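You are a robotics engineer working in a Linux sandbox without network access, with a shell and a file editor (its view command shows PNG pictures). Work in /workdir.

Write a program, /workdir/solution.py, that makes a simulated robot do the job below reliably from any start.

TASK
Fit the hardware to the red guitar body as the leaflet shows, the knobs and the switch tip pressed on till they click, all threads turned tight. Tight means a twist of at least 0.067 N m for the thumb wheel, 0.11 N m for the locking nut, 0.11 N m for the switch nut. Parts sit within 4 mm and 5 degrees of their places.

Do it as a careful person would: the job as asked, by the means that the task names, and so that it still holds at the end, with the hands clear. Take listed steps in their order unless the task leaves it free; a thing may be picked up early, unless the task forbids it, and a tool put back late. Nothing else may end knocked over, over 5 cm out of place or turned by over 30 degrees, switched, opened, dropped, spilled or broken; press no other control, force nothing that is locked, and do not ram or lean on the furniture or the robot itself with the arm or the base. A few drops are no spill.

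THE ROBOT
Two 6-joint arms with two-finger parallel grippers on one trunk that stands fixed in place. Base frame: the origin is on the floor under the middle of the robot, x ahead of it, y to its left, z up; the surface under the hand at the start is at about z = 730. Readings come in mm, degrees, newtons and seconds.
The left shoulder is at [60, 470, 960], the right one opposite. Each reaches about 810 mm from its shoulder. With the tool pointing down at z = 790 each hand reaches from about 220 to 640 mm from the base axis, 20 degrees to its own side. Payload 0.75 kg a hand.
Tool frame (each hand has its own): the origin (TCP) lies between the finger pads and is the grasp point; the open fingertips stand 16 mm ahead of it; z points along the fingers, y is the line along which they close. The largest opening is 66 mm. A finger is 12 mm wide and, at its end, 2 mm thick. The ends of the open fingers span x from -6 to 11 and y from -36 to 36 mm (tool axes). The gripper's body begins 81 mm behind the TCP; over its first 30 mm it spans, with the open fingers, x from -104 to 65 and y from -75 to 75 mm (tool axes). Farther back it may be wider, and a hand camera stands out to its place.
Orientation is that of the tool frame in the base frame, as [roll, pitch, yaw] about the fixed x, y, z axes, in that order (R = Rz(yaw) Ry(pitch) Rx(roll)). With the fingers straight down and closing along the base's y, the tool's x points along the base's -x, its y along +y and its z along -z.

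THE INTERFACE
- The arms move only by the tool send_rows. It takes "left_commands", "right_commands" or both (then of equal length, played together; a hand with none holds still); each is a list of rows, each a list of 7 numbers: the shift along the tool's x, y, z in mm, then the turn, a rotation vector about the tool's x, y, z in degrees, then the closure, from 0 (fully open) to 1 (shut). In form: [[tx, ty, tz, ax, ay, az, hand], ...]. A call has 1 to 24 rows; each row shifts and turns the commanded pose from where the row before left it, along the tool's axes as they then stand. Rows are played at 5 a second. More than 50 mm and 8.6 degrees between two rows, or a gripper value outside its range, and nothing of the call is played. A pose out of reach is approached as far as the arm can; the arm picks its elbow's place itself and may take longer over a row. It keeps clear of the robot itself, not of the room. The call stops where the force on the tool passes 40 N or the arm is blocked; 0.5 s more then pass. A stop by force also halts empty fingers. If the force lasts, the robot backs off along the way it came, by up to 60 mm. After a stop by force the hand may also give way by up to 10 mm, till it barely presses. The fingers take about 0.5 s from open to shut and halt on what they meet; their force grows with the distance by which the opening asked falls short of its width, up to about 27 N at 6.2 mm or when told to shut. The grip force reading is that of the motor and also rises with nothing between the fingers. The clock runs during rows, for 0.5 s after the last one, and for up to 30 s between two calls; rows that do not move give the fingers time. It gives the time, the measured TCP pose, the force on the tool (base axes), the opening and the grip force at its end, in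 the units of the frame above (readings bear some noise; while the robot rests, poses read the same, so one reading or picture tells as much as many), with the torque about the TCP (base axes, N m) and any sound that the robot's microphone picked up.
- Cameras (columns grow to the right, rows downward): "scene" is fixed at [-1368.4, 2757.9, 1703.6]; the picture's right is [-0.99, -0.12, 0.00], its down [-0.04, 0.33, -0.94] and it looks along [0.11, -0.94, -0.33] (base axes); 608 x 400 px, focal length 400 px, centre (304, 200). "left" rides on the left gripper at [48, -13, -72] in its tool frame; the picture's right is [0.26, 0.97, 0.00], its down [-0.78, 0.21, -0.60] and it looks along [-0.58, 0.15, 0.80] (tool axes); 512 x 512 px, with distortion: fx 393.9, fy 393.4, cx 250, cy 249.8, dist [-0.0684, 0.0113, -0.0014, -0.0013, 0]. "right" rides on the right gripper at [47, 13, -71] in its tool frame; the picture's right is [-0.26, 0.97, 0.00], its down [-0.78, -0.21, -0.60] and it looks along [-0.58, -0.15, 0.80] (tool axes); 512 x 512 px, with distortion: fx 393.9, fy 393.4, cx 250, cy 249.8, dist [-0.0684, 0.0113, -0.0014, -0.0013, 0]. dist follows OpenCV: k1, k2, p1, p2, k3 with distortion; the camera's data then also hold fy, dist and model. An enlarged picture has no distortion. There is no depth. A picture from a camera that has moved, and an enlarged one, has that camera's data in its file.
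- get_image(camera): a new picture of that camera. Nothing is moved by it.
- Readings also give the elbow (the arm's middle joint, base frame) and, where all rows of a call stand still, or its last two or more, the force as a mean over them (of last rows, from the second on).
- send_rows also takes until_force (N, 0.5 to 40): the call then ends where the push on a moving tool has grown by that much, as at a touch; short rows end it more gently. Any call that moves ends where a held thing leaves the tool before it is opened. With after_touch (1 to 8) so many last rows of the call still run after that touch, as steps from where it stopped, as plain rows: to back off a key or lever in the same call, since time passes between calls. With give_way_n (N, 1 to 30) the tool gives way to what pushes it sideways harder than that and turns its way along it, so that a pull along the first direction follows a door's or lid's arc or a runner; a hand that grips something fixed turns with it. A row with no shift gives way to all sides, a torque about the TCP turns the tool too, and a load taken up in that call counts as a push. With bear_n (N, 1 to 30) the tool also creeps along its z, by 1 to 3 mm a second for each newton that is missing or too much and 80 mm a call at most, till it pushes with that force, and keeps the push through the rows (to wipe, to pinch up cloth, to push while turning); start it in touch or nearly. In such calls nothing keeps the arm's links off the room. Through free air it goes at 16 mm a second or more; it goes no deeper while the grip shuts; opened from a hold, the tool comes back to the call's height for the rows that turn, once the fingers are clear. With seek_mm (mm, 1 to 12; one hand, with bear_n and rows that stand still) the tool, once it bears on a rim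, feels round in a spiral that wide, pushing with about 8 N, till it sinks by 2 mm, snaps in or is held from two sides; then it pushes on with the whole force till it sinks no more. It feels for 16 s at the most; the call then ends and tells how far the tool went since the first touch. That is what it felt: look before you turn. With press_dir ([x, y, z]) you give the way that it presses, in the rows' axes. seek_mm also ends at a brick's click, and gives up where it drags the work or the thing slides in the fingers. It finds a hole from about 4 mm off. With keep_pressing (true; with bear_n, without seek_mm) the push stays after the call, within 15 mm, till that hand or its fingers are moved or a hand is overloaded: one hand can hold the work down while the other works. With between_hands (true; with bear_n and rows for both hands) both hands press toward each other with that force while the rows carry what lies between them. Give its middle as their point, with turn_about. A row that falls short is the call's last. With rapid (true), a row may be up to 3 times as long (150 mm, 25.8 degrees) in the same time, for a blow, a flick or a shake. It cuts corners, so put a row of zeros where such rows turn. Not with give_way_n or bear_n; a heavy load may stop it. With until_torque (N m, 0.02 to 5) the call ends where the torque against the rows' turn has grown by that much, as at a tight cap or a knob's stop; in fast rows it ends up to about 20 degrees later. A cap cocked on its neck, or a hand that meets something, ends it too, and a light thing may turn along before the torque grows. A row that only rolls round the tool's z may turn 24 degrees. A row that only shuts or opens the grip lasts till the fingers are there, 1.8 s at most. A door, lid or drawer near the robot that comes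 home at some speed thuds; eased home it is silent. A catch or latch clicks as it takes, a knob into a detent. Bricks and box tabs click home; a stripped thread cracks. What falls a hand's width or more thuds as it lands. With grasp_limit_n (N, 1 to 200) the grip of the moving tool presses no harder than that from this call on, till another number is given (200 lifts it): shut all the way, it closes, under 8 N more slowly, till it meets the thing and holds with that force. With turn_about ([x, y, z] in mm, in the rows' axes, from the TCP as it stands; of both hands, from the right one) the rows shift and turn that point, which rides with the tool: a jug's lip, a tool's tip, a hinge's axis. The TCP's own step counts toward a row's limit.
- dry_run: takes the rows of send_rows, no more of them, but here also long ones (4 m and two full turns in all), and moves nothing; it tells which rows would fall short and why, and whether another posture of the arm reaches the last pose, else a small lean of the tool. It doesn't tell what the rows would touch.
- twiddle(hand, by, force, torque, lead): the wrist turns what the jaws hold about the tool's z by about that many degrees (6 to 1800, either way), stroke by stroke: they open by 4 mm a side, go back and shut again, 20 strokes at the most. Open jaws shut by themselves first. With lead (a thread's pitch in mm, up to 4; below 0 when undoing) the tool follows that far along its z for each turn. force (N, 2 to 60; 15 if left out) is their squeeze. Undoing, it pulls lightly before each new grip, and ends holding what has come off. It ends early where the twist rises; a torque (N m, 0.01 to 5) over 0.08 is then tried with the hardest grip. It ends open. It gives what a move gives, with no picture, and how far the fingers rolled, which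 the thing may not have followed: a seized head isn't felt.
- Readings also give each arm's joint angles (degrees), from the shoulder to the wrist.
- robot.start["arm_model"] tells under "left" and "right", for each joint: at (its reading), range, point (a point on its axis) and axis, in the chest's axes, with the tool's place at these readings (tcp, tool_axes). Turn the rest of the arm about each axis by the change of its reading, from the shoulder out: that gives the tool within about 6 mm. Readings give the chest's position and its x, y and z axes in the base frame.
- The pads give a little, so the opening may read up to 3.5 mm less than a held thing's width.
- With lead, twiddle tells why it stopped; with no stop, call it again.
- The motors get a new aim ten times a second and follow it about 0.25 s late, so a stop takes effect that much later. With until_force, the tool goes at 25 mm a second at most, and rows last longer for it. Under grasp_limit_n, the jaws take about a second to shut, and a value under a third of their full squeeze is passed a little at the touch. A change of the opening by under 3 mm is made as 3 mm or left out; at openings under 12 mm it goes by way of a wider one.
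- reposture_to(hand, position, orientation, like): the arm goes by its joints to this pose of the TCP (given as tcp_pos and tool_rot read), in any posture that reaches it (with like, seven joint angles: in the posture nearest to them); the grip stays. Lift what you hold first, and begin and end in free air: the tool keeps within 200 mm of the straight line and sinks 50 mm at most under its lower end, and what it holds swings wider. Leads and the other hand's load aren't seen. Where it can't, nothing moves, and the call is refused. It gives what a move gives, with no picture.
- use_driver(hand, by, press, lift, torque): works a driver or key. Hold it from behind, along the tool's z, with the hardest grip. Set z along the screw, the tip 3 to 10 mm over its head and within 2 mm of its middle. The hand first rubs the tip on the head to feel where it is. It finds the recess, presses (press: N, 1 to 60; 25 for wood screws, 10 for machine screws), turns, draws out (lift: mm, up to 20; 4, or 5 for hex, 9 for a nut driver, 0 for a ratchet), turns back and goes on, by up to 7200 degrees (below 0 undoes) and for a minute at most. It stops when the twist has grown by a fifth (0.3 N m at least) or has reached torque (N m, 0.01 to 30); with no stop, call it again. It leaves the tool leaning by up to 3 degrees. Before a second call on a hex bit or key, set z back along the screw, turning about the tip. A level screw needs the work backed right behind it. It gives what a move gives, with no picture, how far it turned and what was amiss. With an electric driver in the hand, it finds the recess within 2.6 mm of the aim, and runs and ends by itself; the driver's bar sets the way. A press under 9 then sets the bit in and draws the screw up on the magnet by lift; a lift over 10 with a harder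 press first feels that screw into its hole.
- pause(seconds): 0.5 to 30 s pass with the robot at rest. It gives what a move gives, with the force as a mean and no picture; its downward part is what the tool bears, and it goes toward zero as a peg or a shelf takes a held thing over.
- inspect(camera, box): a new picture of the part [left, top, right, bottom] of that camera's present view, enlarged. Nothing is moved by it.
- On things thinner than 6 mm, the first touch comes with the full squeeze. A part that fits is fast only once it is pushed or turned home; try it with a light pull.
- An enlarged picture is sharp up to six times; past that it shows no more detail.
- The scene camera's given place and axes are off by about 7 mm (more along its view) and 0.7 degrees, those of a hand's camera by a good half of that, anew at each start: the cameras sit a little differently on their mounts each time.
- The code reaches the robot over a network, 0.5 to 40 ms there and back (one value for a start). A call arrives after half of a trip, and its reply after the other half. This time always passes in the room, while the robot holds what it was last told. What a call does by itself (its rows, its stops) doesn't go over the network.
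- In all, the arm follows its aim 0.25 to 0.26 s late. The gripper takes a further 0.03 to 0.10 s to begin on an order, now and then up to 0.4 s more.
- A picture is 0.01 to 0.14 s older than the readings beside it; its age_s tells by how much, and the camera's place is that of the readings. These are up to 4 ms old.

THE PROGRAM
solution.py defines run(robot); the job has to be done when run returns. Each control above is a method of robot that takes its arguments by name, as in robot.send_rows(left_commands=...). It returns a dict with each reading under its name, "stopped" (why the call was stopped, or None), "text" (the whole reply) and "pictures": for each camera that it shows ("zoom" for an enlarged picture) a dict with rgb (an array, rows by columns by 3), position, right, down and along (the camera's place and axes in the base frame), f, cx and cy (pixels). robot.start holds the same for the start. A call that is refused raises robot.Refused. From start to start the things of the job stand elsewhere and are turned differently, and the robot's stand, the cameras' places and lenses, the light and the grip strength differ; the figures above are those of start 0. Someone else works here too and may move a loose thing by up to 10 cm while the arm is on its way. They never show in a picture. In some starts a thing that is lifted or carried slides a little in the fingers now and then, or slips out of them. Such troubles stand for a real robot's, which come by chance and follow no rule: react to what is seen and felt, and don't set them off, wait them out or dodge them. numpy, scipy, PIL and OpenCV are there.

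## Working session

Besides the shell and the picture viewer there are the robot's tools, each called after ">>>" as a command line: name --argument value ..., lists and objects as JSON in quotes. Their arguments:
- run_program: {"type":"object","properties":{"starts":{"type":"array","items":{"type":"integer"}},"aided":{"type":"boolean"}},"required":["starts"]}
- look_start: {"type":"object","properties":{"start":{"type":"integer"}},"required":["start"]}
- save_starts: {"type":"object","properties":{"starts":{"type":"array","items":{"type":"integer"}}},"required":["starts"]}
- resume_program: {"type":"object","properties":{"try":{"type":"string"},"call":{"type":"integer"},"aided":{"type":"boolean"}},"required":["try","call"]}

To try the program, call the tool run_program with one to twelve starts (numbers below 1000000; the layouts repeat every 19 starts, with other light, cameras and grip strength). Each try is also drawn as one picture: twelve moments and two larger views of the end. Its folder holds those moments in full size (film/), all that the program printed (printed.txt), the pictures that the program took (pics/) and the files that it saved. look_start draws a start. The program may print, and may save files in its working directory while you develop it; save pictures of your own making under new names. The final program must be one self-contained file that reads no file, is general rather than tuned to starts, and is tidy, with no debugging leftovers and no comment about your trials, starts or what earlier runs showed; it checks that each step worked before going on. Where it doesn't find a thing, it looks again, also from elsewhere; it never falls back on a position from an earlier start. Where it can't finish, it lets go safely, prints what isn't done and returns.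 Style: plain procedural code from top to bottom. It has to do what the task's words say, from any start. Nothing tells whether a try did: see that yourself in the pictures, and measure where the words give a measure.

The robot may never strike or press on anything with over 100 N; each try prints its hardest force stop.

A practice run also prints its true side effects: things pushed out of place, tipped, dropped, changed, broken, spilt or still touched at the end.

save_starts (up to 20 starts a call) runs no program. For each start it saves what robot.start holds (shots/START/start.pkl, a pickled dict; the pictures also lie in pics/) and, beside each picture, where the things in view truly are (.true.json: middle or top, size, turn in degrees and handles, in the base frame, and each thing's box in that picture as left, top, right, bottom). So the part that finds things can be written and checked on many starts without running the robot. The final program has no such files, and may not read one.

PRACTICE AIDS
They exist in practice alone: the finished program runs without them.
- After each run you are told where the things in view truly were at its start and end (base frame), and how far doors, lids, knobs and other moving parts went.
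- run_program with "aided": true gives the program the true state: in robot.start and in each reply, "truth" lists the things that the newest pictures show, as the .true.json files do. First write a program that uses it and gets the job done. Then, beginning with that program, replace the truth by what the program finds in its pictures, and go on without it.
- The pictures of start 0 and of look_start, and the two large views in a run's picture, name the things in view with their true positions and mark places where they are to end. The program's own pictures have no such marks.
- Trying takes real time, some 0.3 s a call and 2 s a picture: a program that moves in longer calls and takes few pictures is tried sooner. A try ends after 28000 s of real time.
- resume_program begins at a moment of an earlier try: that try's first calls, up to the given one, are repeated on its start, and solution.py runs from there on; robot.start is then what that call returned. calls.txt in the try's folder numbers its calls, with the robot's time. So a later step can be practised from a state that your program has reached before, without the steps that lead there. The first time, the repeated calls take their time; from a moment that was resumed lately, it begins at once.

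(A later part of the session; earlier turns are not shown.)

```bash
cd /workdir/dev; for d in ../runs/05[034]_*; do echo -n "${d:8} "; sed -n '1,/^= draw_body_near/p' $d/dev.txt | grep -A1 "^= find_again\|^= survey body body " | grep -v "^=\|^--" | tr -d '[]' | awk '{printf "%d ", $1}'; echo; done; echo; sed -n '/^= survey body body /,/^= find_again/p' ../runs/053_start27/dev.txt | grep -v "^    f" | cut -c1-170;  sed -n '/^= survey body body /,/^= find_again/p' ../runs/054_start27/dev.txt | grep -v "^    f"| cut -c1-170
```

```text
050_start0 564 461 421 389 359 
050_start1 559 463 421 389 362 
050_start10 562 466 423 392 363 
050_start11 558 462 422 391 361 
050_start12 559 463 423 390 363 
050_start14 557 468 429 396 362 
050_start15 556 470 429 396 361 
050_start17 563 464 423 390 363 
050_start18 572 465 415 386 362 
050_start2 557 461 421 388 363 
050_start3 555 467 425 395 363 
050_start6 562 463 421 390 363 
053_start12 559 559 479 437 401 362 
053_start14 557 477 477 477 435 398 362 
053_start18 564 498 451 411 381 360 
053_start19 564 482 433 395 361 
053_start20 558 475 434 395 363 
053_start23 558 557 556 475 432 397 363 
053_start24 557 466 428 393 360 
053_start26 559 485 437 399 363 
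053_start27 559 467 428 392 361 
053_start28 555 555 470 429 394 363 
053_start32 555 470 428 393 363 
053_start35 550 553 552 470 426 393 359 
054_start12 560 470 428 392 362 
054_start19 564 466 466 425 389 365 
054_start20 558 474 431 395 362 
054_start23 558 473 435 398 363 
054_start27 558 558 557 551 551 466 425 389 363 
054_start41 555 476 436 399 361 
054_start43 556 470 429 393 360 
054_start45 559 559 559 559 559 559 558 558 558 
054_start49 558 559 558 552 552 470 429 391 360 
054_start53 555 554 554 554 554 553 552 551 550 
054_start55 562 476 432 393 363 
054_start56 572 461 422 389 365 

= survey body body -> True calls 24-39 t=71 cpu 3.0
       [559.05   8.02 778.31] 0.1 [-0.01 -0.01] 2
#40 76s   l [293.4, 328.1, 931.8] F[1.6, -0.1, 3.8] Mz0.0 o66.0/0.1  
#41 80s   r [531.7, -26.8, 828.3] F[-2.9, -1.6, 2.7] Mz-0.07 o0.0/19.9  
#42 82s   r [531.0, -23.8, 807.0] F[10.1, 12.9, -1.6] Mz-0.09 o0.0/20.0  
#43 84s   r [532.5, -24.8, 807.2] F[9.2, 9.9, -0.6] Mz-0.06 o0.0/19.9  
#44 87s   r [530.2, -26.1, 798.8] F[8.1, 8.6, -2.6] Mz-0.06 o0.0/20.4  
#45 89s   r [531.0, -26.4, 799.7] F[13.5, 15.9, -2.5] Mz-0.08 o0.0/20.4  
#46 91s   r [531.6, -23.2, 809.2] F[5.7, 5.6, -2.2] Mz-0.01 o0.0/20.0  
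#47 93s   r [530.5, -24.2, 805.6] F[9.7, 10.7, -1.3] Mz-0.01 o0.0/19.6  
      settle 1.5 True 6 [-0.3  -0.04  0.14 -0.27  0.86 -1.79] [532. -25. 802.] 585
#48 95s   r [530.7, -23.4, 792.3] F[1.1, 0.5, -0.5] Mz-0.05 o0.0/19.4  
#49 96s   r [526.1, -26.2, 784.7] F[14.4, 15.5, -2.0] Mz-0.09 o0.0/20.5  
#50 99s   r [520.4, -29.5, 790.0] F[5.3, -9.8, 1.6] Mz0.04 o0.0/19.5  
#51 100s   r [506.1, -31.8, 790.2] F[26.1, 12.1, 0.4] Mz0.0 o0.0/20.2  
#52 102s   r [488.5, -35.9, 790.2] F[25.5, 10.7, -0.9] Mz0.04 o0.0/19.7  
#53 103s   r [470.2, -38.0, 789.2] F[26.9, 11.9, -0.6] Mz-0.06 o0.0/20.3  
#54 104s   r [454.0, -40.4, 788.7] F[26.2, 10.3, -0.9] Mz0.0 o0.0/20.5  
#55 105s   r [431.9, -41.8, 788.0] F[17.8, 0.3, 2.0] Mz-0.05 o0.0/20.0  
#56 106s   r [431.9, -41.8, 788.0] F[23.0, 4.8, 3.1] Mz-0.06 o0.0/20.1  
#57 107s   r [431.8, -41.8, 788.1] F[14.4, -3.5, 2.9] Mz-0.05 o0.0/20.0  
#58 108s   r [431.8, -41.8, 788.1] F[14.0, -3.7, 3.3] Mz-0.02 o0.0/19.8  
#59 108s   r [431.8, -41.8, 788.0] F[13.9, -4.1, 5.5] Mz-0.04 o0.0/19.5  
#60 109s   r [431.8, -41.7, 788.0] F[14.0, -3.6, 6.5] Mz-0.05 o0.0/19.7  
#61 111s   r [440.9, -43.8, 858.9] F[0.4, 0.4, -3.8] Mz-0.03 o0.0/19.8  
#62 115s   r [369.7, -99.4, 946.4] F[-0.2, 0.6, 2.8] Mz-0.04 o66.0/0.1  
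= find_again right body -> True calls 61-63 t=115 cpu 0.6
= survey body body near -> True calls 96-107 t=202 cpu 3.6
       [359.95 -50.97 777.82] 10.7 [-1.08  0.09] 6
== checkpoint i0 107
#108 208s   l [293.0, 326.7, 933.1] F[0.2, -1.0, 3.6] Mz0.03 o66.0/0.0  
#109 211s   r [520.6, -334.3, 806.6] F[-0.1, 0.1, 2.8] Mz-0.05 o40.7/0.0  
  T110 [520.0, -336.0, 749.0] y-99.0 t0 | [512.0, -391.0, 749.0] y-99.0 t0 |
#111 214s   r [521.8, -334.4, 768.6] F[1.6, 0.4, 3.3] Mz-0.06 o40.7/0.1  
      settle 3.0 True 1 [-0.02 -0.2   0.24 -0.16  0.68 -0.8 ] [ 522. -334.  768.] 481
  T112 [520.0, -336.0, 749.0] y-99.0 t0 | [512.0, -391.0, 749.0] y-99.0 t0 |
#113 216s   r [522.5, -336.5, 760.4] F[1.5, 0.4, 2.1] Mz-0.05 o40.7/0.0  
#114 218s   r [522.5, -335.8, 760.9] F[1.2, 0.8, 2.7] Mz0.02 o40.7/0.1  
      settle 0.9 True 2 [-0.   -0.01 -0.04 -0.39 -0.84 -0.11] [ 522. -334.  761.] 481
  T115 [520.0, -336.0, 749.0] y-99.0 t0 | [512.0, -391.0, 749.0] y-99.0 t0 |
#116 219s   r [522.3, -335.6, 760.8] F[1.7, 0.7, 0.9] Mz0.0 o40.7/0.1  
#117 220s  {'grasp_limit_n': 200} r [522.6, -335.5, 760.6] F[2.0, 0.9, 2.1] Mz-0.04 o17.7/26.0  
#118 222s   r [521.4, -336.0, 794.1] F[0.9, 0.4, -5.6] Mz0.01 o17.7/25.5  
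  T119 [520.0, -337.0, 784.0] y-98.0 t4 | [512.0, -391.0, 749.0] y-99.0 t0 |
       in tool [ 1.3  -0.02 13.37] [  0.09  -0.05 -57.3 ]
= pick right thumb wheel -> True calls 108-119 t=222 cpu 0.4
#120 226s   r [396.5, -46.1, 871.6] F[1.8, 2.3, 2.4] Mz-0.04 o17.5/26.1  
  T121 [395.0, -48.0, 862.0] y-53.0 t6 |
       in tool [ 1.38  0.05 13.35] [  0.36  -0.02 -57.3 ]
#122 229s   r [396.7, -44.2, 839.1] F[1.4, 3.0, 2.2] Mz-0.01 o17.5/25.8  
  T123 [395.0, -46.0, 829.0] y-53.0 t5 |
       in tool [ 1.37  0.02 13.33] [  0.59   0.01 -57.3 ]
#124 231s   r [398.6, -43.6, 821.9] F[1.6, 2.5, 2.9] Mz-0.04 o17.5/25.9  
#125 233s   r [397.5, -44.0, 816.6] F[1.0, 1.9, 2.8] Mz-0.03 o17.5/25.9  
      settle 0.6 True 1 [-0.07  0.04 -0.22  0.09  0.34 -0.6 ] [397. -43. 816.] 547
       over [-0.3  0.2 24.6] [ 0.08 -0.03 57.3 ]
#126 234s   r [398.0, -43.7, 814.2] F[0.7, 2.0, 2.4] Mz-0.03 o17.5/25.6  
#127 235s   r [397.7, -44.5, 812.0] F[0.4, 2.0, 4.0] Mz-0.01 o17.5/26.1  
#128 236s   r [397.6, -44.2, 810.0] F[0.5, 1.2, 3.4] Mz-0.01 o17.5/25.6  
#129 237s   r [397.8, -44.0, 807.5] F[-0.7, -1.8, 2.7] Mz-0.03 o17.5/26.1  
#130 238s   r [397.9, -44.3, 804.9] F[-0.3, -0.2, 3.6] Mz-0.03 o17.5/25.7  
#131 239s   r [397.7, -44.1, 802.1] F[-1.1, -1.7, 2.3] Mz-0.02 o17.5/25.7  
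#132 240s   r [398.4, -43.9, 799.4] F[3.8, 3.0, 5.2] Mz-0.02 o17.5/26.0  
#133 240s   r [398.4, -43.8, 799.3] F[2.4, 4.0, 10.3] Mz-0.01 o17.2/26.0  
       down [0.37 0.22 7.3 ] [ 0.06 -0.01 57.3 ]
  T134 [396.0, -45.0, 789.0] y-54.0 t1 |
       in tool [ 1.06 -0.07 13.31] [  0.83   0.03 -57.29]
= seat right thumb wheel -> True calls 119-134 t=240 cpu 0.3
#135 242s  {'until_torque': 0.1} r [397.5, -46.3, 798.1] F[-3.8, -3.2, 9.9] Mz0.01 o17.2/25.7  
#136 243s  {'until_torque': 0.04} r [397.4, -46.3, 798.1] F[-6.7, -8.0, 8.8] Mz0.05 o17.2/26.4  
#137 244s   r [397.3, -46.4, 798.1] F[1.2, 1.0, -1.3] Mz0.0 o17.2/26.0  
#138 245s   r [397.3, -46.4, 798.2] F[-0.5, -0.4, -0.8] Mz0.0 o30.4/0.0  
#139 248s   r [397.3, -46.0, 799.5] F[0.5, 1.2, 0.1] Mz-0.02 o30.4/0.1  
#140 250s  {'grasp_limit_n': 22} r [396.8, -45.1, 799.6] F[-0.9, 0.4, 0.4] Mz-0.02 o17.7/20.3  
#141 253s  {'until_torque': 0.1} r [397.4, -45.9, 799.3] F[-0.6, -2.0, 0.5] Mz-0.01 o17.5/20.0  
#142 254s  {'until_torque': 0.04} r [397.4, -46.0, 799.3] F[2.0, 1.1, 0.1] Mz0.02 o17.5/19.8  
#143 255s   r [397.4, -46.0, 799.3] F[1.2, 1.1, 0.3] Mz0.02 o17.5/20.5  
#144 256s   r [397.4, -46.0, 799.4] F[1.8, 2.6, -1.0] Mz-0.03 o30.4/0.1  
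#145 259s   r [397.5, -45.9, 799.5] F[2.9, 3.7, -1.3] Mz0.03 o30.4/0.0  
#146 260s  {'grasp_limit_n': 22} r [396.9, -45.4, 799.4] F[5.4, 7.8, 0.5] Mz-0.03 o17.9/20.4  
#147 264s  {'until_torque': 0.1} r [397.2, -46.0, 799.6] F[1.2, 1.1, 0.3] Mz0.03 o17.5/19.4  
#148 264s  {'until_torque': 0.04} r [397.2, -46.0, 799.6] F[2.0, 1.0, -0.1] Mz0.08 o17.5/19.9  
#149 265s   r [397.2, -46.0, 799.6] F[-1.7, -3.4, -0.3] Mz0.01 o17.5/19.4  
#150 267s   r [397.1, -46.4, 799.7] F[-7.1, -7.2, 0.9] Mz0.03 o30.4/0.1  
#151 270s   r [397.2, -46.6, 800.1] F[-4.5, -5.3, -1.8] Mz0.0 o30.4/0.0  
#152 271s  {'grasp_limit_n': 22} r [395.7, -45.8, 800.4] F[-1.2, -0.5, -0.2] Mz-0.01 o17.9/20.3  
#153 274s  {'until_torque': 0.1} r [397.8, -45.4, 800.1] F[-0.4, -0.1, 0.1] Mz0.06 o17.5/19.5  
#154 276s  {'until_torque': 0.04} r [397.3, -45.9, 800.2] F[-3.2, -2.0, 0.7] Mz0.05 o17.5/19.3  
#155 277s   r [397.2, -45.9, 800.2] F[-2.1, -2.3, -0.3] Mz-0.04 o17.5/19.2  
#156 278s   r [397.3, -45.9, 800.3] F[-2.6, -3.5, -1.4] Mz-0.04 o30.4/0.0  
#157 281s   r [397.1, -46.5, 801.4] F[-1.8, -3.2, -0.4] Mz-0.03 o30.4/0.0  
#158 284s   r [396.7, -44.8, 799.5] F[1.7, 1.8, 2.6] Mz-0.02 o30.4/0.0  
#159 286s   r [395.9, -46.0, 796.2] F[0.1, -0.3, 2.8] Mz-0.06 o30.4/0.1  
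      settle 1.1 True 2 [-0.   -0.29  0.01 -0.45  0.22  1.48] [395. -44. 797.] 541
#160 286s   r [396.0, -46.2, 796.1] F[-1.0, -0.1, -0.5] Mz-0.02 o30.4/0.0  
#161 288s  {'grasp_limit_n': 22} r [395.6, -45.9, 796.1] F[-0.3, 0.3, -0.8] Mz0.02 o17.9/20.3  
#162 291s  {'until_torque': 0.04} r [394.8, -43.3, 796.2] F[-4.5, -5.8, -0.4] Mz-0.05 o17.5/19.6 stopped in row 9 (right hand): the torque grew by the amount asked; the c
= run_down right thumb wheel -> True calls 134-162 t=291 cpu 0.2
#163 292s   r [394.9, -43.3, 796.2] F[-3.9, -4.9, -0.5] Mz-0.08 o17.5/18.9  
#164 294s   r [394.6, -43.7, 796.2] F[-5.1, -6.9, 0.7] Mz0.02 o30.6/0.2  
#165 295s   r [394.6, -43.5, 796.3] F[0.2, 1.3, -0.4] Mz0.06 o30.6/0.1  
#166 297s   r [397.9, -43.0, 796.2] F[1.7, 2.5, 2.9] Mz-0.03 o30.6/0.0  
      settle 1.1 True 1 [ 0.01  0.28 -0.55  0.18 -0.35  1.48] [396. -41. 797.] 544
#167 298s   r [396.9, -44.4, 795.5] F[-5.1, -7.1, -0.2] Mz0.0 o30.6/0.1  
#168 299s  {'grasp_limit_n': 22} r [397.2, -44.2, 795.9] F[-1.7, -2.4, -0.4] Mz-0.01 o17.9/20.1  
#169 302s  {'until_torque': 0.067} r [397.7, -43.7, 796.0] F[1.9, 2.6, 0.1] Mz-0.17 o17.5/18.5 stopped in row 8 (right hand): the torque grew by the amount asked; the com
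#170 303s   r [397.7, -43.7, 796.0] F[2.3, 3.8, 0.7] Mz-0.12 o17.5/18.9  
#171 304s   r [397.8, -43.8, 795.9] F[1.8, 3.6, -0.3] Mz-0.01 o30.6/0.0  
#172 305s   r [397.7, -43.5, 795.9] F[3.7, 5.0, 0.5] Mz0.04 o30.6/0.0  
#173 306s  {'grasp_limit_n': 22} r [397.3, -43.7, 795.9] F[3.7, 4.7, 0.5] Mz0.02 o17.9/20.5  
#174 308s   r [397.9, -44.5, 795.9] F[6.6, 7.6, 3.4] Mz0.09 o17.9/20.7  
= pull_tight right thumb wheel -> True calls 162-174 t=308 cpu 0.1
#175 309s   r [397.8, -44.6, 796.0] F[-4.0, -5.1, -0.5] Mz-0.04 o17.9/20.7  
#176 311s  {'grasp_limit_n': 200} r [398.0, -44.7, 795.9] F[2.8, 3.2, 0.1] Mz-0.01 o31.1/0.1  
#177 313s   r [396.6, -45.8, 836.3] F[1.7, 3.2, -4.0] Mz0.0 o31.1/0.1  
= fasten right thumb wheel -> True calls 134-177 t=313 cpu 0.3
#178 315s   r [382.0, -62.4, 872.9] F[0.2, 0.8, 3.4] Mz-0.02 o66.0/0.2  
  T179 [396.0, -45.0, 787.0] y-53.0 t1 |
= in_place right thumb wheel -> True calls 177-179 t=315 cpu 0.1
= install thumb wheel -> True calls 107-179 t=315 cpu 1.1
== checkpoint i1 179
#180 320s   r [518.0, -385.2, 808.7] F[2.7, 0.1, 2.0] Mz0.02 o40.9/0.0  
  T181 [396.0, -45.0, 787.0] y-53.0 t1 | [512.0, -391.0, 749.0] y-99.0 t0 |
#182 322s   r [512.4, -390.6, 769.9] F[1.3, 1.5, 3.2] Mz-0.03 o40.9/0.1  
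      settle 3.0 True 1 [-0.15 -0.02 -0.16  0.71  0.19 -2.11] [ 513. -389.  768.] 460
  T183 [396.0, -45.0, 787.0] y-53.0 t1 | [512.0, -391.0, 749.0] y-99.0 t0 |
#184 324s   r [513.6, -390.2, 761.0] F[1.4, 0.6, 2.4] Mz0.0 o40.9/0.0  
      settle 0.9 True 1 [-0.04  0.09 -0.24 -0.22  0.45 -0.22] [ 513. -389.  761.] 460
  T185 [396.0, -45.0, 787.0] y-53.0 t1 | [512.0, -391.0, 749.0] y-99.0 t0 |
#186 325s   r [513.7, -389.4, 760.6] F[0.3, 0.2, 0.9] Mz0.03 o40.9/0.0  
#187 326s  {'grasp_limit_n': 200} r [514.2, -389.8, 760.1] F[2.9, 1.1, 1.9] Mz-0.03 o17.5/26.1  
#188 328s   r [515.4, -390.0, 793.7] F[0.8, 1.0, -5.8] Mz-0.01 o17.5/26.2  
  T189 [396.0, -45.0, 787.0] y-53.0 t1 | [513.0, -391.0, 784.0] y-97.0 t4 |
       in tool [ 2.32 -0.27 12.91] [ -0.34   0.06 -57.3 ]
= pick right thumb wheel -> True calls 179-189 t=328 cpu 0.3
#190 333s   r [325.4, -65.6, 873.8] F[0.5, 1.8, 2.9] Mz-0.02 o17.5/26.2  
  T191 [396.0, -45.0, 787.0] y-53.0 t1 | [323.0, -68.0, 864.0] y-50.0 t1 |
       in tool [ 2.33 -0.28 12.9 ] [ -0.46  -0.01 -57.3 ]
#192 335s   r [324.9, -56.5, 839.0] F[1.1, 1.0, 3.0] Mz-0.04 o17.5/26.1  
  T193 [396.0, -45.0, 787.0] y-53.0 t1 | [322.0, -59.0, 829.0] y-50.0 t3 |
       in tool [ 2.33 -0.27 12.89] [ -0.51  -0.07 -57.3 ]
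#194 337s   r [324.3, -57.2, 819.3] F[0.6, 1.3, 2.9] Mz-0.02 o17.5/25.8  
#195 340s   r [326.0, -56.6, 814.1] F[1.2, 1.5, 2.8] Mz-0.01 o17.5/26.0  
#196 342s   r [324.0, -57.0, 814.0] F[-0.1, 2.1, 2.6] Mz-0.03 o17.5/26.3  
#197 344s   r [325.7, -56.5, 814.1] F[0.4, 2.9, 2.4] Mz-0.04 o17.5/25.9  
      settle 0.6 True 3 [-0.18  0.01  0.27 -0.57 -0.3   0.08] [324. -56. 814.] 490
       over [ 0.57  0.25 23.92] [ 0.14 -0.12 57.3 ]
#198 345s   r [325.8, -56.5, 811.6] F[1.4, 1.5, 2.6] Mz-0.06 o17.5/26.0  
#199 346s   r [325.8, -56.5, 809.4] F[1.2, 1.7, 3.4] Mz-0.02 o17.5/25.9  
#200 347s   r [326.0, -56.5, 807.4] F[1.4, 1.5, 3.1] Mz-0.04 o17.5/26.1  
#201 348s   r [325.8, -56.6, 803.9] F[1.0, 1.5, 1.1] Mz-0.04 o17.5/26.7  
#202 349s   r [325.4, -57.1, 801.5] F[1.5, 0.6, 2.9] Mz-0.01 o17.5/25.8  
#203 350s   r [325.4, -57.3, 798.9] F[0.3, 0.3, 2.7] Mz-0.03 o17.5/25.9  
#204 350s   r [325.8, -56.9, 797.7] F[0.4, 0.6, 6.1] Mz-0.03 o17.2/26.2  
#205 351s   r [325.8, -56.9, 797.7] F[-1.3, -1.8, 9.7] Mz-0.04 o17.2/25.8  
       down [ 0.39 -0.24  7.54] [ 0.11 -0.09 57.3 ]
  T206 [396.0, -45.0, 787.0] y-53.0 t1 | [324.0, -59.0, 788.0] y-51.0 t1 |
       in tool [ 2.24 -0.03 12.87] [ -0.3   -0.05 -57.3 ]
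= seat right thumb wheel -> True calls 189-206 t=351 cpu 0.3
#207 353s  {'until_torque': 0.1} r [324.7, -60.9, 795.8] F[-5.8, -9.4, 10.3] Mz0.02 o17.2/26.0  
#208 354s  {'until_torque': 0.04} r [324.6, -60.9, 795.7] F[-5.6, -8.5, 10.6] Mz0.05 o17.2/25.5  
#209 355s   r [324.4, -61.0, 795.7] F[-1.4, -1.3, -3.3] Mz0.05 o17.2/26.0  
#210 356s   r [324.7, -61.1, 795.8] F[0.9, 2.1, -0.7] Mz-0.06 o30.4/0.0  
#211 359s   r [324.0, -61.0, 796.3] F[-2.6, -4.8, -1.3] Mz-0.03 o30.4/0.1  
#212 362s   r [324.7, -59.1, 799.3] F[1.0, 1.3, 2.9] Mz-0.03 o30.4/0.2  
#213 364s   r [323.1, -58.9, 799.0] F[1.5, 1.4, 2.5] Mz-0.03 o30.4/0.0  
      settle 1.1 True 2 [-0.01  0.12  0.12 -0.22 -0.53 -0.55] [322. -58. 798.] 488
#214 364s   r [322.4, -60.2, 798.7] F[-0.2, -1.0, -1.7] Mz0.0 o30.4/0.0  
#215 366s  {'grasp_limit_n': 22} r [323.0, -59.7, 799.0] F[3.3, 3.9, 0.9] Mz0.04 o17.9/19.9  
#216 369s  {'until_torque': 0.1} r [324.2, -61.1, 799.2] F[1.3, 0.4, 2.1] Mz0.07 o17.5/19.3  
#217 370s  {'until_torque': 0.04} r [324.2, -61.2, 799.2] F[0.7, 0.3, 1.2] Mz0.05 o17.5/18.8  
#218 371s   r [324.1, -61.2, 799.2] F[1.0, -1.5, -0.1] Mz0.01 o17.5/18.5  
#219 372s   r [323.9, -61.7, 799.4] F[-0.8, -2.6, -0.3] Mz0.02 o30.6/0.2  
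#220 375s   r [324.1, -61.4, 799.7] F[1.9, 2.1, -0.3] Mz-0.03 o30.6/0.1  
#221 377s   r [320.8, -59.7, 797.5] F[-0.2, 0.1, 2.6] Mz-0.01 o30.6/0.2  
#222 379s   r [324.9, -59.7, 797.5] F[-0.5, -0.3, 2.5] Mz-0.03 o30.6/0.0  
#223 381s   r [323.5, -58.7, 798.0] F[0.6, 1.4, 2.9] Mz-0.05 o30.6/0.0  
      settle 1.1 True 3 [ 0.17  0.12  0.13  0.24 -0.5  -0.28] [322. -58. 798.] 488
#224 382s   r [323.6, -58.4, 797.8] F[3.3, 6.8, -2.0] Mz0.03 o30.6/0.1  
#225 383s  {'grasp_limit_n': 22} r [323.5, -59.4, 797.9] F[0.8, 1.5, 1.2] Mz0.04 o17.9/20.8  
#226 387s  {'until_torque': 0.1} r [323.8, -59.1, 797.9] F[0.9, 1.3, -0.1] Mz-0.01 o17.2/19.7  
#227 388s  {'until_torque': 0.04} r [323.8, -59.1, 797.9] F[-1.6, -2.7, 0.3] Mz0.04 o17.2/19.8  
#228 388s   r [323.8, -59.1, 797.9] F[-1.6, -3.2, 0.2] Mz0.06 o17.2/19.6  
< truncated lines 221-395 >
...7.5, 825.7] F[-0.4, -1.6, 1.0] Mz-0.02 o18.4/25.9  
#357 588s   r [352.9, -6.6, 826.2] F[0.4, 2.2, 2.3] Mz-0.07 o18.4/26.0  
#358 590s   r [351.5, -5.6, 827.4] F[-0.4, 1.7, 1.8] Mz-0.04 o18.4/25.9  
#359 592s   r [351.7, -6.1, 825.7] F[0.4, 0.8, 2.0] Mz-0.07 o18.4/26.3  
      settle 0.6 True 4 [ 0.1   0.34  0.06  0.28  0.25 -0.1 ] [351.  -6. 825.] 526
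       over [-0.42  0.22 27.04] [ 0.34  0.08 57.3 ]
#360 593s   r [351.9, -6.0, 822.6] F[-0.5, 0.1, 1.4] Mz-0.06 o18.4/25.6  
#361 594s   r [352.0, -5.9, 821.2] F[0.4, 0.9, 2.1] Mz-0.05 o18.4/26.1  
#362 595s   r [351.8, -6.2, 819.0] F[0.5, 1.2, 1.8] Mz-0.02 o18.4/25.8  
#363 596s   r [351.5, -7.0, 815.8] F[1.3, 2.4, 2.5] Mz-0.08 o18.4/26.2  
#364 597s   r [351.4, -6.9, 813.7] F[1.7, 2.8, 2.6] Mz-0.05 o18.4/25.4  
#365 598s   r [351.2, -7.0, 810.9] F[0.9, 2.9, 3.2] Mz-0.02 o18.4/25.8  
#366 599s   r [351.3, -7.0, 808.6] F[0.0, 1.1, 3.3] Mz-0.02 o18.4/26.0  
#367 600s   r [351.2, -6.7, 806.6] F[1.4, 1.9, 2.4] Mz-0.05 o18.4/25.9  
#368 600s   r [351.2, -6.7, 804.0] F[1.3, 1.1, 2.3] Mz-0.02 o18.4/25.7  
#369 601s   r [351.7, -6.4, 803.4] F[0.1, 2.8, 6.6] Mz-0.08 o18.4/26.8  
#370 602s   r [351.7, -6.3, 803.4] F[-3.8, -7.0, 9.0] Mz-0.04 o18.4/26.0  
       down [-0.56  0.06  4.77] [-0.08 -0.07 57.3 ]
  T371 [351.0, -7.0, 790.0] y-80.0 t1 |
       in tool [ 3.61  0.06 20.61] [-10.8    0.06 -56.27]
= seat right tailpiece -> True calls 350-371 t=602 cpu 0.3
#372 603s   r [351.6, -6.3, 803.4] F[3.6, 7.4, 0.0] Mz-0.08 o18.4/26.1  
#373 604s  {'grasp_limit_n': 200} r [351.8, -6.0, 803.4] F[-0.8, -2.1, -1.3] Mz0.04 o31.3/0.1  
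#374 607s   r [350.8, -8.8, 845.4] F[-0.5, 0.4, -4.1] Mz0.04 o31.3/0.1  
= fasten right tailpiece -> True calls 371-374 t=607 cpu 0.0
#375 611s   r [336.8, -24.5, 876.5] F[1.5, 1.3, 2.7] Mz-0.05 o66.0/0.1  
  T376 [351.0, -7.0, 790.0] y-80.0 t1 |
= in_place right tailpiece -> True calls 374-376 t=611 cpu 0.1
= install tailpiece -> True calls 315-376 t=611 cpu 1.7
== checkpoint i4 376
#377 616s   r [510.9, -441.2, 807.2] F[0.4, 1.4, 2.8] Mz0.0 o39.1/0.1  
  T378 [503.0, -447.0, 746.0] y-99.0 t0 | [494.0, -502.0, 746.0] y-99.0 t0 |
#379 618s   r [504.6, -445.0, 769.4] F[1.7, -0.4, 3.3] Mz-0.05 o39.1/0.2  
      settle 3.0 True 1 [-0.11  0.09  0.13 -0.39  0.8  -1.31] [ 504. -444.  768.] 445
  T380 [503.0, -447.0, 746.0] y-99.0 t0 | [494.0, -502.0, 746.0] y-99.0 t0 |
#381 620s   r [504.1, -445.3, 761.9] F[1.7, 1.3, 3.1] Mz-0.04 o39.1/0.1  
      settle 0.9 True 1 [-0.17 -0.32 -0.22  0.43  0.6  -0.84] [ 505. -445.  761.] 445
  T382 [503.0, -447.0, 746.0] y-99.0 t0 | [494.0, -502.0, 746.0] y-99.0 t0 |
#383 621s   r [503.1, -445.6, 761.8] F[-4.4, 0.5, 0.7] Mz-0.04 o39.1/0.0  
#384 622s  {'grasp_limit_n': 200} r [503.1, -445.7, 761.8] F[0.3, 0.1, 0.6] Mz0.0 o15.9/25.6  
#385 624s   r [502.5, -447.5, 795.6] F[-0.1, 0.4, -4.6] Mz0.0 o15.9/26.2  
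  T386 [503.0, -448.0, 780.0] y-99.0 t0 | [494.0, -502.0, 746.0] y-99.0 t0 |
       in tool [-0.56 -0.18 22.34] [ -0.13   0.16 -57.3 ]
= pick right locking nut -> True calls 376-386 t=624 cpu 0.3
#387 629s   r [394.7, -6.1, 886.7] F[2.9, 4.6, 3.8] Mz-0.03 o15.9/26.0  
  T388 [394.0, -6.0, 872.0] y-48.0 t2 |
       in tool [-0.61 -0.2  22.34] [ -0.2    0.16 -57.3 ]
#389 631s   r [389.5, 1.2, 854.5] F[1.9, 2.4, 1.7] Mz0.0 o15.9/25.9  
  T390 [389.0, 1.0, 840.0] y-47.0 t1 |
       in tool [-0.61 -0.21 22.34] [ -0.24   0.16 -57.3 ]
#391 634s   r [390.8, 0.8, 833.1] F[1.4, 3.4, 2.4] Mz0.02 o15.9/26.0  
#392 636s   r [391.8, 0.4, 826.2] F[-2.6, -3.4, 2.0] Mz-0.03 o15.9/26.1  
#393 638s   r [392.0, 1.7, 828.2] F[0.9, 1.2, 3.1] Mz0.0 o15.9/25.9  
#394 640s   r [391.1, 0.6, 828.2] F[1.9, 2.3, 1.6] Mz-0.03 o15.9/25.3  
      settle 0.6 True 3 [-0.08 -0.25 -0.18 -0.1   0.54 -0.62] [390.   2. 827.] 578
       over [-0.26  0.54 27.63] [-0.12 -0.23 57.3 ]
#395 641s   r [390.3, -0.3, 824.9] F[0.6, 1.0, 3.4] Mz-0.02 o15.9/26.2  
#396 642s   r [390.8, -0.0, 823.4] F[-0.5, -0.4, 2.8] Mz-0.01 o15.9/26.3  
#397 643s   r [391.2, 0.0, 821.6] F[-0.4, 0.4, 4.4] Mz-0.01 o15.9/26.3  
#398 644s   r [391.3, 0.0, 821.6] F[-1.7, -2.6, 8.5] Mz-0.06 o15.9/26.3  
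       down [-0.27 -0.07 21.03] [-0.13 -0.23 57.3 ]
  T399 [391.0, 1.0, 807.0] y-48.0 t1 |
       in tool [-0.71 -0.17 22.35] [ -0.37   0.15 -57.3 ]
= seat right locking nut -> True calls 386-399 t=644 cpu 0.3
#400 646s  {'until_torque': 0.1} r [391.5, 1.0, 821.1] F[-3.9, -5.3, 4.7] Mz0.0 o15.9/26.1  
#401 647s  {'until_torque': 0.04} r [391.5, 1.0, 821.1] F[-4.6, -6.2, 4.7] Mz0.04 o15.9/26.3  
#402 648s   r [391.5, 1.0, 821.1] F[8.8, 13.2, 2.6] Mz0.02 o15.9/25.9  
#403 649s   r [391.2, 0.1, 821.7] F[-7.7, -11.1, -0.4] Mz0.04 o27.8/0.0  
#404 652s   r [391.2, 0.6, 823.0] F[-5.2, -7.4, -0.7] Mz0.0 o27.8/0.1  
#405 654s   r [391.3, -0.2, 821.1] F[1.2, 2.0, 2.7] Mz-0.01 o27.8/0.1  
      settle 1.1 True 1 [-0.03  0.08 -0.1  -0.15  0.44 -1.3 ] [390.   2. 819.] 577
#406 655s   r [390.7, -0.5, 819.0] F[7.4, 10.9, -0.9] Mz-0.01 o27.8/0.0  
#407 656s  {'grasp_limit_n': 200} r [390.1, -0.0, 818.8] F[1.7, 2.8, 1.1] Mz0.01 o15.9/26.3  
#408 660s  {'until_torque': 0.1} r [389.6, -1.3, 818.3] F[-5.7, -8.0, 0.0] Mz0.07 o15.9/25.6  
#409 661s  {'until_torque': 0.04} r [389.6, -1.3, 818.3] F[-7.5, -11.4, 0.0] Mz0.07 o15.9/25.8  
#410 661s   r [389.7, -1.3, 818.3] F[3.7, 5.3, -0.2] Mz0.0 o15.9/26.5  
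#411 663s   r [389.3, -2.1, 819.0] F[-7.4, -10.1, -0.6] Mz-0.01 o27.8/0.1  
#412 666s   r [390.1, -1.6, 818.3] F[-0.6, -1.3, -1.4] Mz0.01 o27.8/0.0  
#413 668s   r [390.5, 0.4, 819.4] F[0.7, 0.5, 2.2] Mz0.0 o27.8/0.0  
      settle 1.1 True 1 [-0.03 -0.23 -0.02 -0.63 -0.49 -0.36] [390.   2. 819.] 577
#414 669s   r [390.3, 0.8, 819.3] F[3.7, 5.2, 0.1] Mz-0.02 o27.8/0.1  
#415 670s  {'grasp_limit_n': 200} r [390.5, 0.6, 819.3] F[-3.7, -5.1, -0.2] Mz0.02 o16.1/25.5  
#416 674s  {'until_torque': 0.1} r [389.9, 0.8, 818.4] F[-3.9, -3.8, -0.2] Mz0.01 o16.1/26.4  
#417 674s  {'until_torque': 0.04} r [389.9, 0.8, 818.3] F[2.1, 4.4, -0.7] Mz0.01 o16.1/26.1  
#418 675s   r [390.0, 0.8, 818.3] F[5.3, 7.6, 0.3] Mz0.02 o16.1/26.5  
#419 677s   r [390.4, 0.8, 818.3] F[4.3, 7.4, 0.3] Mz0.02 o28.1/0.1  
#420 680s   r [389.8, 1.0, 817.7] F[4.6, 8.3, -1.1] Mz-0.04 o28.1/0.1  
#421 681s  {'grasp_limit_n': 200} r [390.3, 0.5, 817.8] F[-3.4, -4.6, 0.7] Mz0.0 o16.1/25.7  
#422 685s  {'until_torque': 0.1} r [389.9, 0.7, 817.0] F[-2.2, -3.6, 0.8] Mz0.02 o16.1/26.0  
#423 686s  {'until_torque': 0.04} r [389.9, 0.7, 817.1] F[-5.6, -10.2, 0.1] Mz0.06 o16.1/26.1  
#424 686s   r [389.9, 0.7, 817.0] F[-1.2, -1.7, 0.6] Mz0.03 o16.1/26.2  
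#425 687s   r [389.0, 0.3, 815.4] F[4.7, 5.1, -0.8] Mz0.0 o28.1/0.1  
#426 690s   r [389.7, -0.3, 816.8] F[-2.4, -4.1, -0.1] Mz0.02 o28.1/0.1  
#427 692s  {'grasp_limit_n': 200} r [389.4, -0.2, 816.9] F[0.7, 0.5, -0.6] Mz-0.01 o15.9/26.0  
#428 695s  {'until_torque': 0.1} r [389.7, -0.4, 816.2] F[-5.2, -8.8, 0.1] Mz0.05 o15.9/26.3  
#429 696s  {'until_torque': 0.04} r [389.8, -0.4, 816.2] F[-3.6, -6.2, -0.4] Mz0.0 o15.9/26.2  
#430 697s   r [389.8, -0.4, 816.2] F[6.5, 10.2, 0.4] Mz0.02 o15.9/26.3  
#431 698s   r [390.2, -0.5, 816.1] F[4.5, 9.1, 0.6] Mz0.01 o27.8/0.2  
#432 701s   r [388.8, -1.4, 814.1] F[-3.7, -6.1, -1.7] Mz0.05 o27.8/0.1  
#433 704s   r [391.1, -0.0, 818.7] F[1.0, 2.2, 3.0] Mz0.0 o27.8/0.1  
#434 706s   r [391.3, -0.2, 815.9] F[-0.4, -0.9, 1.9] Mz-0.03 o27.8/0.1  
      settle 1.1 True 2 [ 0.07 -0.32  0.09 -0.21  0.36  0.93] [390.   2. 817.] 577
#435 707s   r [390.8, -1.1, 813.5] F[6.9, 10.6, -0.8] Mz0.02 o27.8/0.0  
#436 708s  {'grasp_limit_n': 200} r [389.4, -0.0, 812.9] F[4.0, 5.6, 0.8] Mz0.01 o16.1/25.9  
#437 710s  {'until_torque': 0.1} r [389.5, 0.2, 813.0] F[4.8, 8.3, 2.7] Mz-0.02 o15.9/25.9 stopped in row 8 (right hand): the torque grew by the amount asked; the command
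#438 710s   r [389.4, 0.2, 813.0] F[6.4, 8.8, 2.3] Mz-0.06 o15.9/26.5  
#439 712s   r [390.1, -0.1, 812.9] F[5.5, 9.4, 1.3] Mz-0.03 o27.8/0.2  
#440 713s   r [388.5, -1.1, 809.4] F[-2.9, -5.0, -1.7] Mz-0.02 o27.8/0.0  
#441 716s   r [390.9, -0.1, 815.4] F[0.5, 1.9, 2.9] Mz-0.01 o27.8/0.0  
      settle 1.1 True 1 [-0.1  -0.07 -0.5  -0.54  0.09  1.15] [390.   2. 816.] 577
#442 716s   r [391.2, -0.4, 815.2] F[-1.2, 0.3, -0.1] Mz-0.07 o27.8/0.1  
#443 717s  {'grasp_limit_n': 200} r [390.6, 0.3, 815.2] F[1.3, 1.8, 1.2] Mz0.0 o16.1/26.2  
#444 721s  {'until_torque': 0.1} r [389.4, 0.9, 814.2] F[-1.7, -2.3, -1.4] Mz0.02 o16.1/25.4  
#445 722s  {'until_torque': 0.04} r [389.4, 0.9, 814.2] F[-2.1, -3.2, 0.3] Mz0.04 o16.1/26.5  
#446 722s   r [389.5, 1.0, 814.2] F[6.1, 8.4, 3.2] Mz-0.07 o16.1/26.3  
#447 724s   r [389.7, 0.8, 814.0] F[5.0, 7.9, 0.7] Mz0.01 o28.1/0.1  
#448 727s   r [388.0, 1.4, 812.9] F[6.7, 9.0, 0.6] Mz0.03 o28.1/0.1  
#449 729s   r [391.9, 0.5, 815.5] F[1.5, 2.7, 2.9] Mz-0.03 o28.1/0.1  
      settle 1.1 True 1 [ 0.09  0.12 -0.33  0.64  0.02  0.32] [390.   2. 816.] 577
#450 730s   r [392.2, 0.2, 815.2] F[-0.1, -1.4, -0.5] Mz-0.01 o28.1/0.0  
#451 731s  {'grasp_limit_n': 200} r [391.6, 0.8, 815.2] F[4.5, 6.7, -0.4] Mz-0.02 o15.9/26.3  
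#452 735s  {'until_torque': 0.1} r [389.2, 1.9, 814.0] F[-6.1, -8.5, 0.3] Mz0.03 o16.1/26.3  
#453 736s  {'until_torque': 0.04} r [389.6, 1.9, 814.0] F[-4.9, -6.6, 0.3] Mz0.01 o16.1/26.5  
#454 737s   r [389.7, 1.9, 813.9] F[6.6, 10.9, 3.9] Mz-0.03 o16.1/26.3  
#455 738s   r [388.7, 0.9, 814.2] F[-7.1, -10.1, -0.3] Mz0.02 o28.1/0.1  
#456 742s   r [389.4, 1.4, 814.2] F[-4.1, -7.5, -0.8] Mz0.0 o28.1/0.1  
#457 742s  {'grasp_limit_n': 200} r [390.1, 0.2, 814.2] F[1.3, 1.8, 2.3] Mz0.01 o15.9/25.8  
#458 747s  {'until_torque': 0.04} r [389.6, -0.9, 814.3] F[5.1, 9.8, 2.1] Mz-0.12 o15.9/26.0 stopped in row 14 (right hand): the torque grew by the amount asked; the comm
= run_down right locking nut -> True calls 399-458 t=747 cpu 0.4
#459 748s   r [389.6, -0.9, 814.3] F[5.7, 8.5, 2.2] Mz-0.1 o15.9/25.8  
#460 749s   r [389.8, -1.0, 814.3] F[5.0, 8.0, -0.5] Mz-0.01 o27.8/0.1  
#461 750s   r [388.9, -1.1, 813.4] F[-6.0, -9.5, -1.1] Mz0.03 o27.8/0.1  
#462 752s   r [392.3, 2.9, 813.9] F[1.8, 2.0, 2.5] Mz-0.01 o27.8/0.0  
      settle 1.1 True 1 [-0.07  0.2  -0.76  0.28  0.24  0.99] [391.   5. 815.] 580
#463 753s   r [392.0, 2.9, 812.8] F[2.1, 3.7, -0.1] Mz-0.01 o27.8/0.0  
#464 754s  {'grasp_limit_n': 200} r [390.0, 3.6, 812.7] F[4.5, 7.9, 2.4] Mz-0.03 o16.1/25.8  
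#465 757s  {'until_torque': 0.11} r [390.7, 3.4, 812.6] F[6.4, 11.0, 3.7] Mz-0.15 o16.1/26.4 stopped in row 7 (right hand): the torque grew by the amount asked; the comma
#466 757s   r [390.7, 3.4, 812.6] F[6.7, 10.9, 3.1] Mz-0.07 o16.1/25.8  
#467 759s   r [392.3, 2.8, 812.8] F[6.6, 9.4, 1.6] Mz0.01 o28.1/0.1  
#468 760s   r [390.9, 3.1, 813.0] F[-2.7, -3.8, 0.1] Mz0.02 o28.1/0.1  
#469 762s   r [391.3, 3.3, 814.4] F[1.4, 2.5, 2.4] Mz0.01 o28.1/0.0  
#470 764s   r [392.0, 2.9, 813.8] F[0.3, 2.0, 2.3] Mz0.0 o28.1/0.1  
      settle 1.1 True 2 [-0.07  0.1  -0.71  0.32  0.53  1.07] [391.   5. 815.] 580
#471 764s   r [391.4, 1.7, 813.7] F[-6.3, -10.4, 0.1] Mz0.03 o28.1/0.0  
#472 766s  {'grasp_limit_n': 200} r [389.7, 2.5, 814.5] F[-2.1, -1.3, 2.1] Mz0.03 o15.9/26.2  
#473 768s   r [391.9, 2.3, 814.7] F[-2.2, -1.8, -0.1] Mz0.16 o15.9/26.0  
#474 768s   r [391.9, 2.3, 814.7] F[-2.2, -3.2, 0.2] Mz-0.04 o15.9/25.3  
#475 769s   r [392.3, 2.1, 814.7] F[-2.2, -3.2, -0.9] Mz-0.01 o27.8/0.1  
#476 770s   r [391.8, 1.8, 815.2] F[-6.9, -8.6, -0.3] Mz0.0 o27.8/0.0  
#477 771s  {'grasp_limit_n': 200} r [389.9, 2.7, 816.3] F[-0.6, -2.2, 2.1] Mz0.0 o15.9/25.8  
#478 773s   r [392.0, 2.6, 816.0] F[-3.1, -4.2, 1.3] Mz0.17 o15.9/26.3  
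#479 774s   r [392.0, 2.7, 816.1] F[-8.7, -12.6, -2.7] Mz-0.08 o15.9/25.8  
#480 776s   r [392.5, 2.6, 816.0] F[5.7, 7.5, 0.0] Mz0.02 o27.8/0.1  
#481 777s   r [392.2, 3.2, 815.7] F[6.4, 9.2, 0.5] Mz0.02 o27.8/0.1  
#482 778s  {'grasp_limit_n': 200} r [389.7, 4.0, 815.1] F[2.3, 4.2, 0.5] Mz-0.02 o15.9/25.3  
#483 780s   r [391.6, 2.5, 815.2] F[-4.4, -6.8, 0.3] Mz0.17 o15.9/25.7  
#484 780s   r [391.6, 2.5, 815.2] F[-2.7, -4.0, 0.7] Mz-0.08 o15.9/26.3  
#485 781s   r [392.0, 2.2, 815.3] F[-1.8, -2.3, -0.4] Mz0.04 o27.8/0.0  
#486 782s   r [392.4, 3.5, 817.5] F[2.1, 3.7, 0.3] Mz-0.02 o27.8/0.1  
#487 785s   r [393.0, 2.5, 813.1] F[2.9, 3.6, 2.3] Mz0.0 o27.8/0.0  
#488 787s   r [392.5, 2.8, 812.8] F[-1.0, -0.1, 4.2] Mz-0.04 o27.8/0.1  
#489 789s   r [391.8, 4.0, 814.8] F[1.8, 2.5, 2.6] Mz-0.02 o27.8/0.1  
      settle 1.1 True 3 [-0.01  0.17 -0.06 -0.74  0.89  0.08] [391.   5. 815.] 580
#490 790s   r [391.2, 4.1, 812.8] F[4.2, 6.1, -2.0] Mz0.03 o27.8/0.0  
#491 791s  {'grasp_limit_n': 200} r [389.6, 4.2, 813.0] F[-1.3, -1.8, -0.2] Mz0.02 o15.9/25.6  
#492 793s   r [391.6, 2.4, 813.5] F[-7.6, -12.9, -1.1] Mz0.13 o15.9/26.4  
= pull_tight right locking nut -> True calls 458-492 t=793 cpu 0.3
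#493 794s   r [391.7, 2.4, 813.5] F[0.5, -0.1, 0.6] Mz0.01 o15.9/26.1  
#494 794s  {'grasp_limit_n': 200} r [391.4, 2.6, 813.6] F[0.3, 0.3, -0.8] Mz0.04 o28.8/0.1  
#495 797s   r [390.9, 1.5, 855.8] F[0.1, 0.4, -4.0] Mz0.02 o28.8/0.1  
= fasten right locking nut -> True calls 399-495 t=797 cpu 0.8
#496 799s   r [376.9, -16.7, 884.2] F[3.0, 6.2, 3.8] Mz0.01 o65.8/0.0  
  T497 [388.0, 0.0, 801.0] y-63.0 t1 |
= in_place right locking nut -> True calls 495-497 t=799 cpu 0.1
= install locking nut -> True calls 376-497 t=799 cpu 1.6
== checkpoint i5 497
#498 804s   r [505.6, -495.0, 809.7] F[1.0, 0.6, 3.1] Mz-0.01 o38.9/0.0  
  T499 [537.0, -454.0, 746.0] y-98.0 t0 |
#500 807s   r [503.6, -496.6, 852.7] F[0.1, -1.4, -5.0] Mz0.02 o38.9/0.0  
= pick right locking nut -> False calls 497-500 t=807 cpu 0.2
#501 810s   r [434.8, -445.2, 907.6] F[2.1, 0.6, 3.5] Mz0.0 o65.8/0.1  
  T502 [537.0, -454.0, 746.0] y-98.0 t0 |
= find_again right board -> True calls 500-502 t=810 cpu 1.4
= survey body body -> True calls 24-39 t=72 cpu 3.7
       [558.7    8.12 778.5 ] 0.1 [-0.02  0.  ] 2
#40 77s   l [293.6, 328.9, 933.0] F[0.3, -0.9, 2.4] Mz0.04 o66.0/0.0  
#41 82s   r [532.9, -28.2, 827.8] F[-2.6, -1.4, 2.6] Mz-0.04 o0.0/19.9  
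#42 84s   r [531.4, -23.6, 807.9] F[10.6, 11.1, -1.6] Mz-0.05 o0.0/20.0  
#43 86s   r [531.1, -24.5, 803.6] F[9.5, 11.4, -1.7] Mz-0.1 o0.0/20.0  
      settle 1.5 True 2 [ 0.04  0.13  0.04 -0.03  0.43  0.21] [532. -25. 802.] 585
#44 88s   r [530.9, -25.5, 785.2] F[11.4, 12.9, -2.2] Mz-0.09 o0.0/19.8  
#45 89s   r [526.2, -28.4, 784.8] F[11.1, 10.1, -4.0] Mz0.0 o0.0/20.0  
#46 92s   r [497.9, -7.4, 797.5] F[-8.0, -14.4, 8.7] Mz0.05 o0.0/19.7  
#47 93s   r [477.9, -6.3, 796.7] F[8.2, 5.7, 8.2] Mz0.01 o0.0/20.3  
#48 94s   r [462.2, -13.6, 796.1] F[10.8, 11.2, 9.6] Mz-0.03 o0.0/19.6  
#49 95s   r [451.7, -22.2, 795.2] F[12.2, 11.9, 11.5] Mz-0.05 o0.0/20.2  
#50 97s   r [439.8, -30.7, 794.2] F[11.0, 9.7, 13.0] Mz0.01 o0.0/19.7  
#51 98s   r [409.9, -40.0, 772.6] F[-0.7, -2.4, 2.3] Mz-0.03 o0.0/20.1  
#52 100s   r [416.9, -37.8, 849.8] F[-0.4, 0.6, -3.1] Mz0.03 o0.0/20.1  
#53 103s   r [348.7, -98.1, 936.3] F[1.1, 1.6, 4.2] Mz-0.04 o66.0/0.1  
= find_again right body -> True calls 52-54 t=103 cpu 0.7
```

```bash
cd /workdir/dev; diff src_1/e_body.py src/e_body.py; diff src_1/c_arm.py src/c_arm.py | head -90
```

```text
39a40,44
>     slack = joints_for(hand, arm["aim"]) - joints_for(hand, read_pose(hand))
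> 
>     def aim_at(pose):
>         return chain(hand, joints_for(hand, as_read(hand, pose)) + slack)[0]
> 
47c52
<         if not play({hand: through(hand, [shifted(pose, ahead)], 7)}) or (last - tool_pose(hand))[:3, 3] @ way < 4:
---
>         if not play({hand: line(arm["aim"], aim_at(shifted(pose, ahead)), 7)}) or (last - tool_pose(hand))[:3, 3] @ way < 4:
51c56
<     clear = shifted(read_pose(hand), 8 * unit(yaw) + [0, 0, 4])
---
>     clear = aim_at(shifted(tool_pose(hand), 8 * unit(yaw) + [0, 0, 4]))
6a7
> STIFFNESS = np.array([5.0, 5, 5, 2, 2, 2])  # of the joints, in N m per degree
66c67,71
<     return pose @ inv(correction(error_basis(hand, joints_for(hand, pose)), ARMS[hand]["errors"]))
---
>     read, joints = pose, None
>     for _ in range(3):
>         joints = joints_for(hand, read, joints)
>         read = pose @ inv(correction(error_basis(hand, joints), ARMS[hand]["errors"]))
>     return read
80a86,90
> def past_wall(pose):
>     """How far the gripper would come nearer to the wall on the right than it may."""
>     return max(0, WALL_Y - apply(pose, GRIPPER_CORNERS)[:, 1].min())
> 
> 
139,146d148
< def through(hand, poses, step=40.0):
<     """The path in straight lines through true poses."""
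<     path = [ARMS[hand]["aim"]]
<     for pose in poses:
<         path += line(path[-1], as_read(hand, pose), step)
<     return path[1:]
< 
< 
187,190c189,197
<     """Comes down on a pose, always in the same way, so that the joints' friction acts alike."""
<     side = spin([0, 0, outward(hand, pose[:3, 3])]) @ [0, 4, 0]
<     top = within_reach(hand, shifted(raised(pose, rise), side), 601)
<     return glide(hand, [*before, top, *(raised(pose, share * rise) for share in (0.65, 0.35, 0.15, 0.04, 0))], **options)
---
>     """Comes down on a pose, always in the same way, so that the joints' friction acts alike.
> 
>     With the wrist at the shoulder's height the elbow would stand still, so there it comes in at a slant.
>     """
>     yaw = outward(hand, pose[:3, 3])
>     slant = np.interp(apply(pose, [0, 0, -200])[2], [970, 1030], [0.3, 0]) * unit(yaw) + [0, 0, 1]
>     top = shifted(pose, rise * slant + 4 * unit(yaw + 90))
>     way = [top, *(shifted(pose, share * rise * slant) for share in (0.65, 0.35, 0.15, 0.04))]
>     return glide(hand, [*before, *(within_reach(hand, p, 601) for p in way), pose], **options)
193c200
< def settle(hand, pose, tolerance, strokes=6):
---
> def settle(hand, pose, tolerance, strokes=8):
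221,222c228,229
< def ease(hand):
<     """Takes the load off the joints where they stand."""
---
> def ease(hand, share=1.0):
>     """Takes that share of the load off the joints where they stand."""
224c231,232
<     return play({hand: line(arm["aim"], chain(hand, joints_for(hand, read_pose(hand)) + arm["lag"])[0])})
---
>     load = joints_for(hand, arm["aim"]) - joints_for(hand, read_pose(hand)) - arm["lag"]
>     return play({hand: line(arm["aim"], chain(hand, joints_for(hand, arm["aim"]) - share * load)[0])})
284c292
<     for x, y in ((290, 330 if hand == "left" else 450), (260, 560), (380, 400)):
---
>     for x, y in ((290, 330 if hand == "left" else 450), (260, 540), (380, 400)):
325a334,337
> def stand_of(thing):
>     return thing["pose"] if thing["stand"] is None else WORLD["stands"][thing["stand"]]["pose"]
> 
> 
336a349,350
>     other = WORLD["board" if name == "body" else "body"]
>     before = stand_of(other)
338,340c352
<     for thing in (WORLD["body"], WORLD["board"]):
<         if thing["stand"] is not None:
<             thing["pose"] = WORLD["stands"][thing["stand"]]["pose"]
---
>     thing["pose"], other["pose"] = stand_of(thing), stand_of(other) @ inv(before) @ other["pose"]
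345,347c357,359
<     pose = pointing(point, yaw, lean)
<     ray = np.array([-0.42, 0, 0.91])
<     return within_reach(hand, pose @ frame(np.eye(3), -np.array([47, 0, -71]) - distance * ray), 585)
---
>     camera, ray = np.array([47, 0, -71]), np.array([-0.42, 0, 0.91])
>     pose = pointing(point, yaw, lean) @ frame(np.eye(3), -camera - distance * ray)
>     return within_reach(hand, shifted(pose, [0, past_wall(pose), 0]), 585)
```

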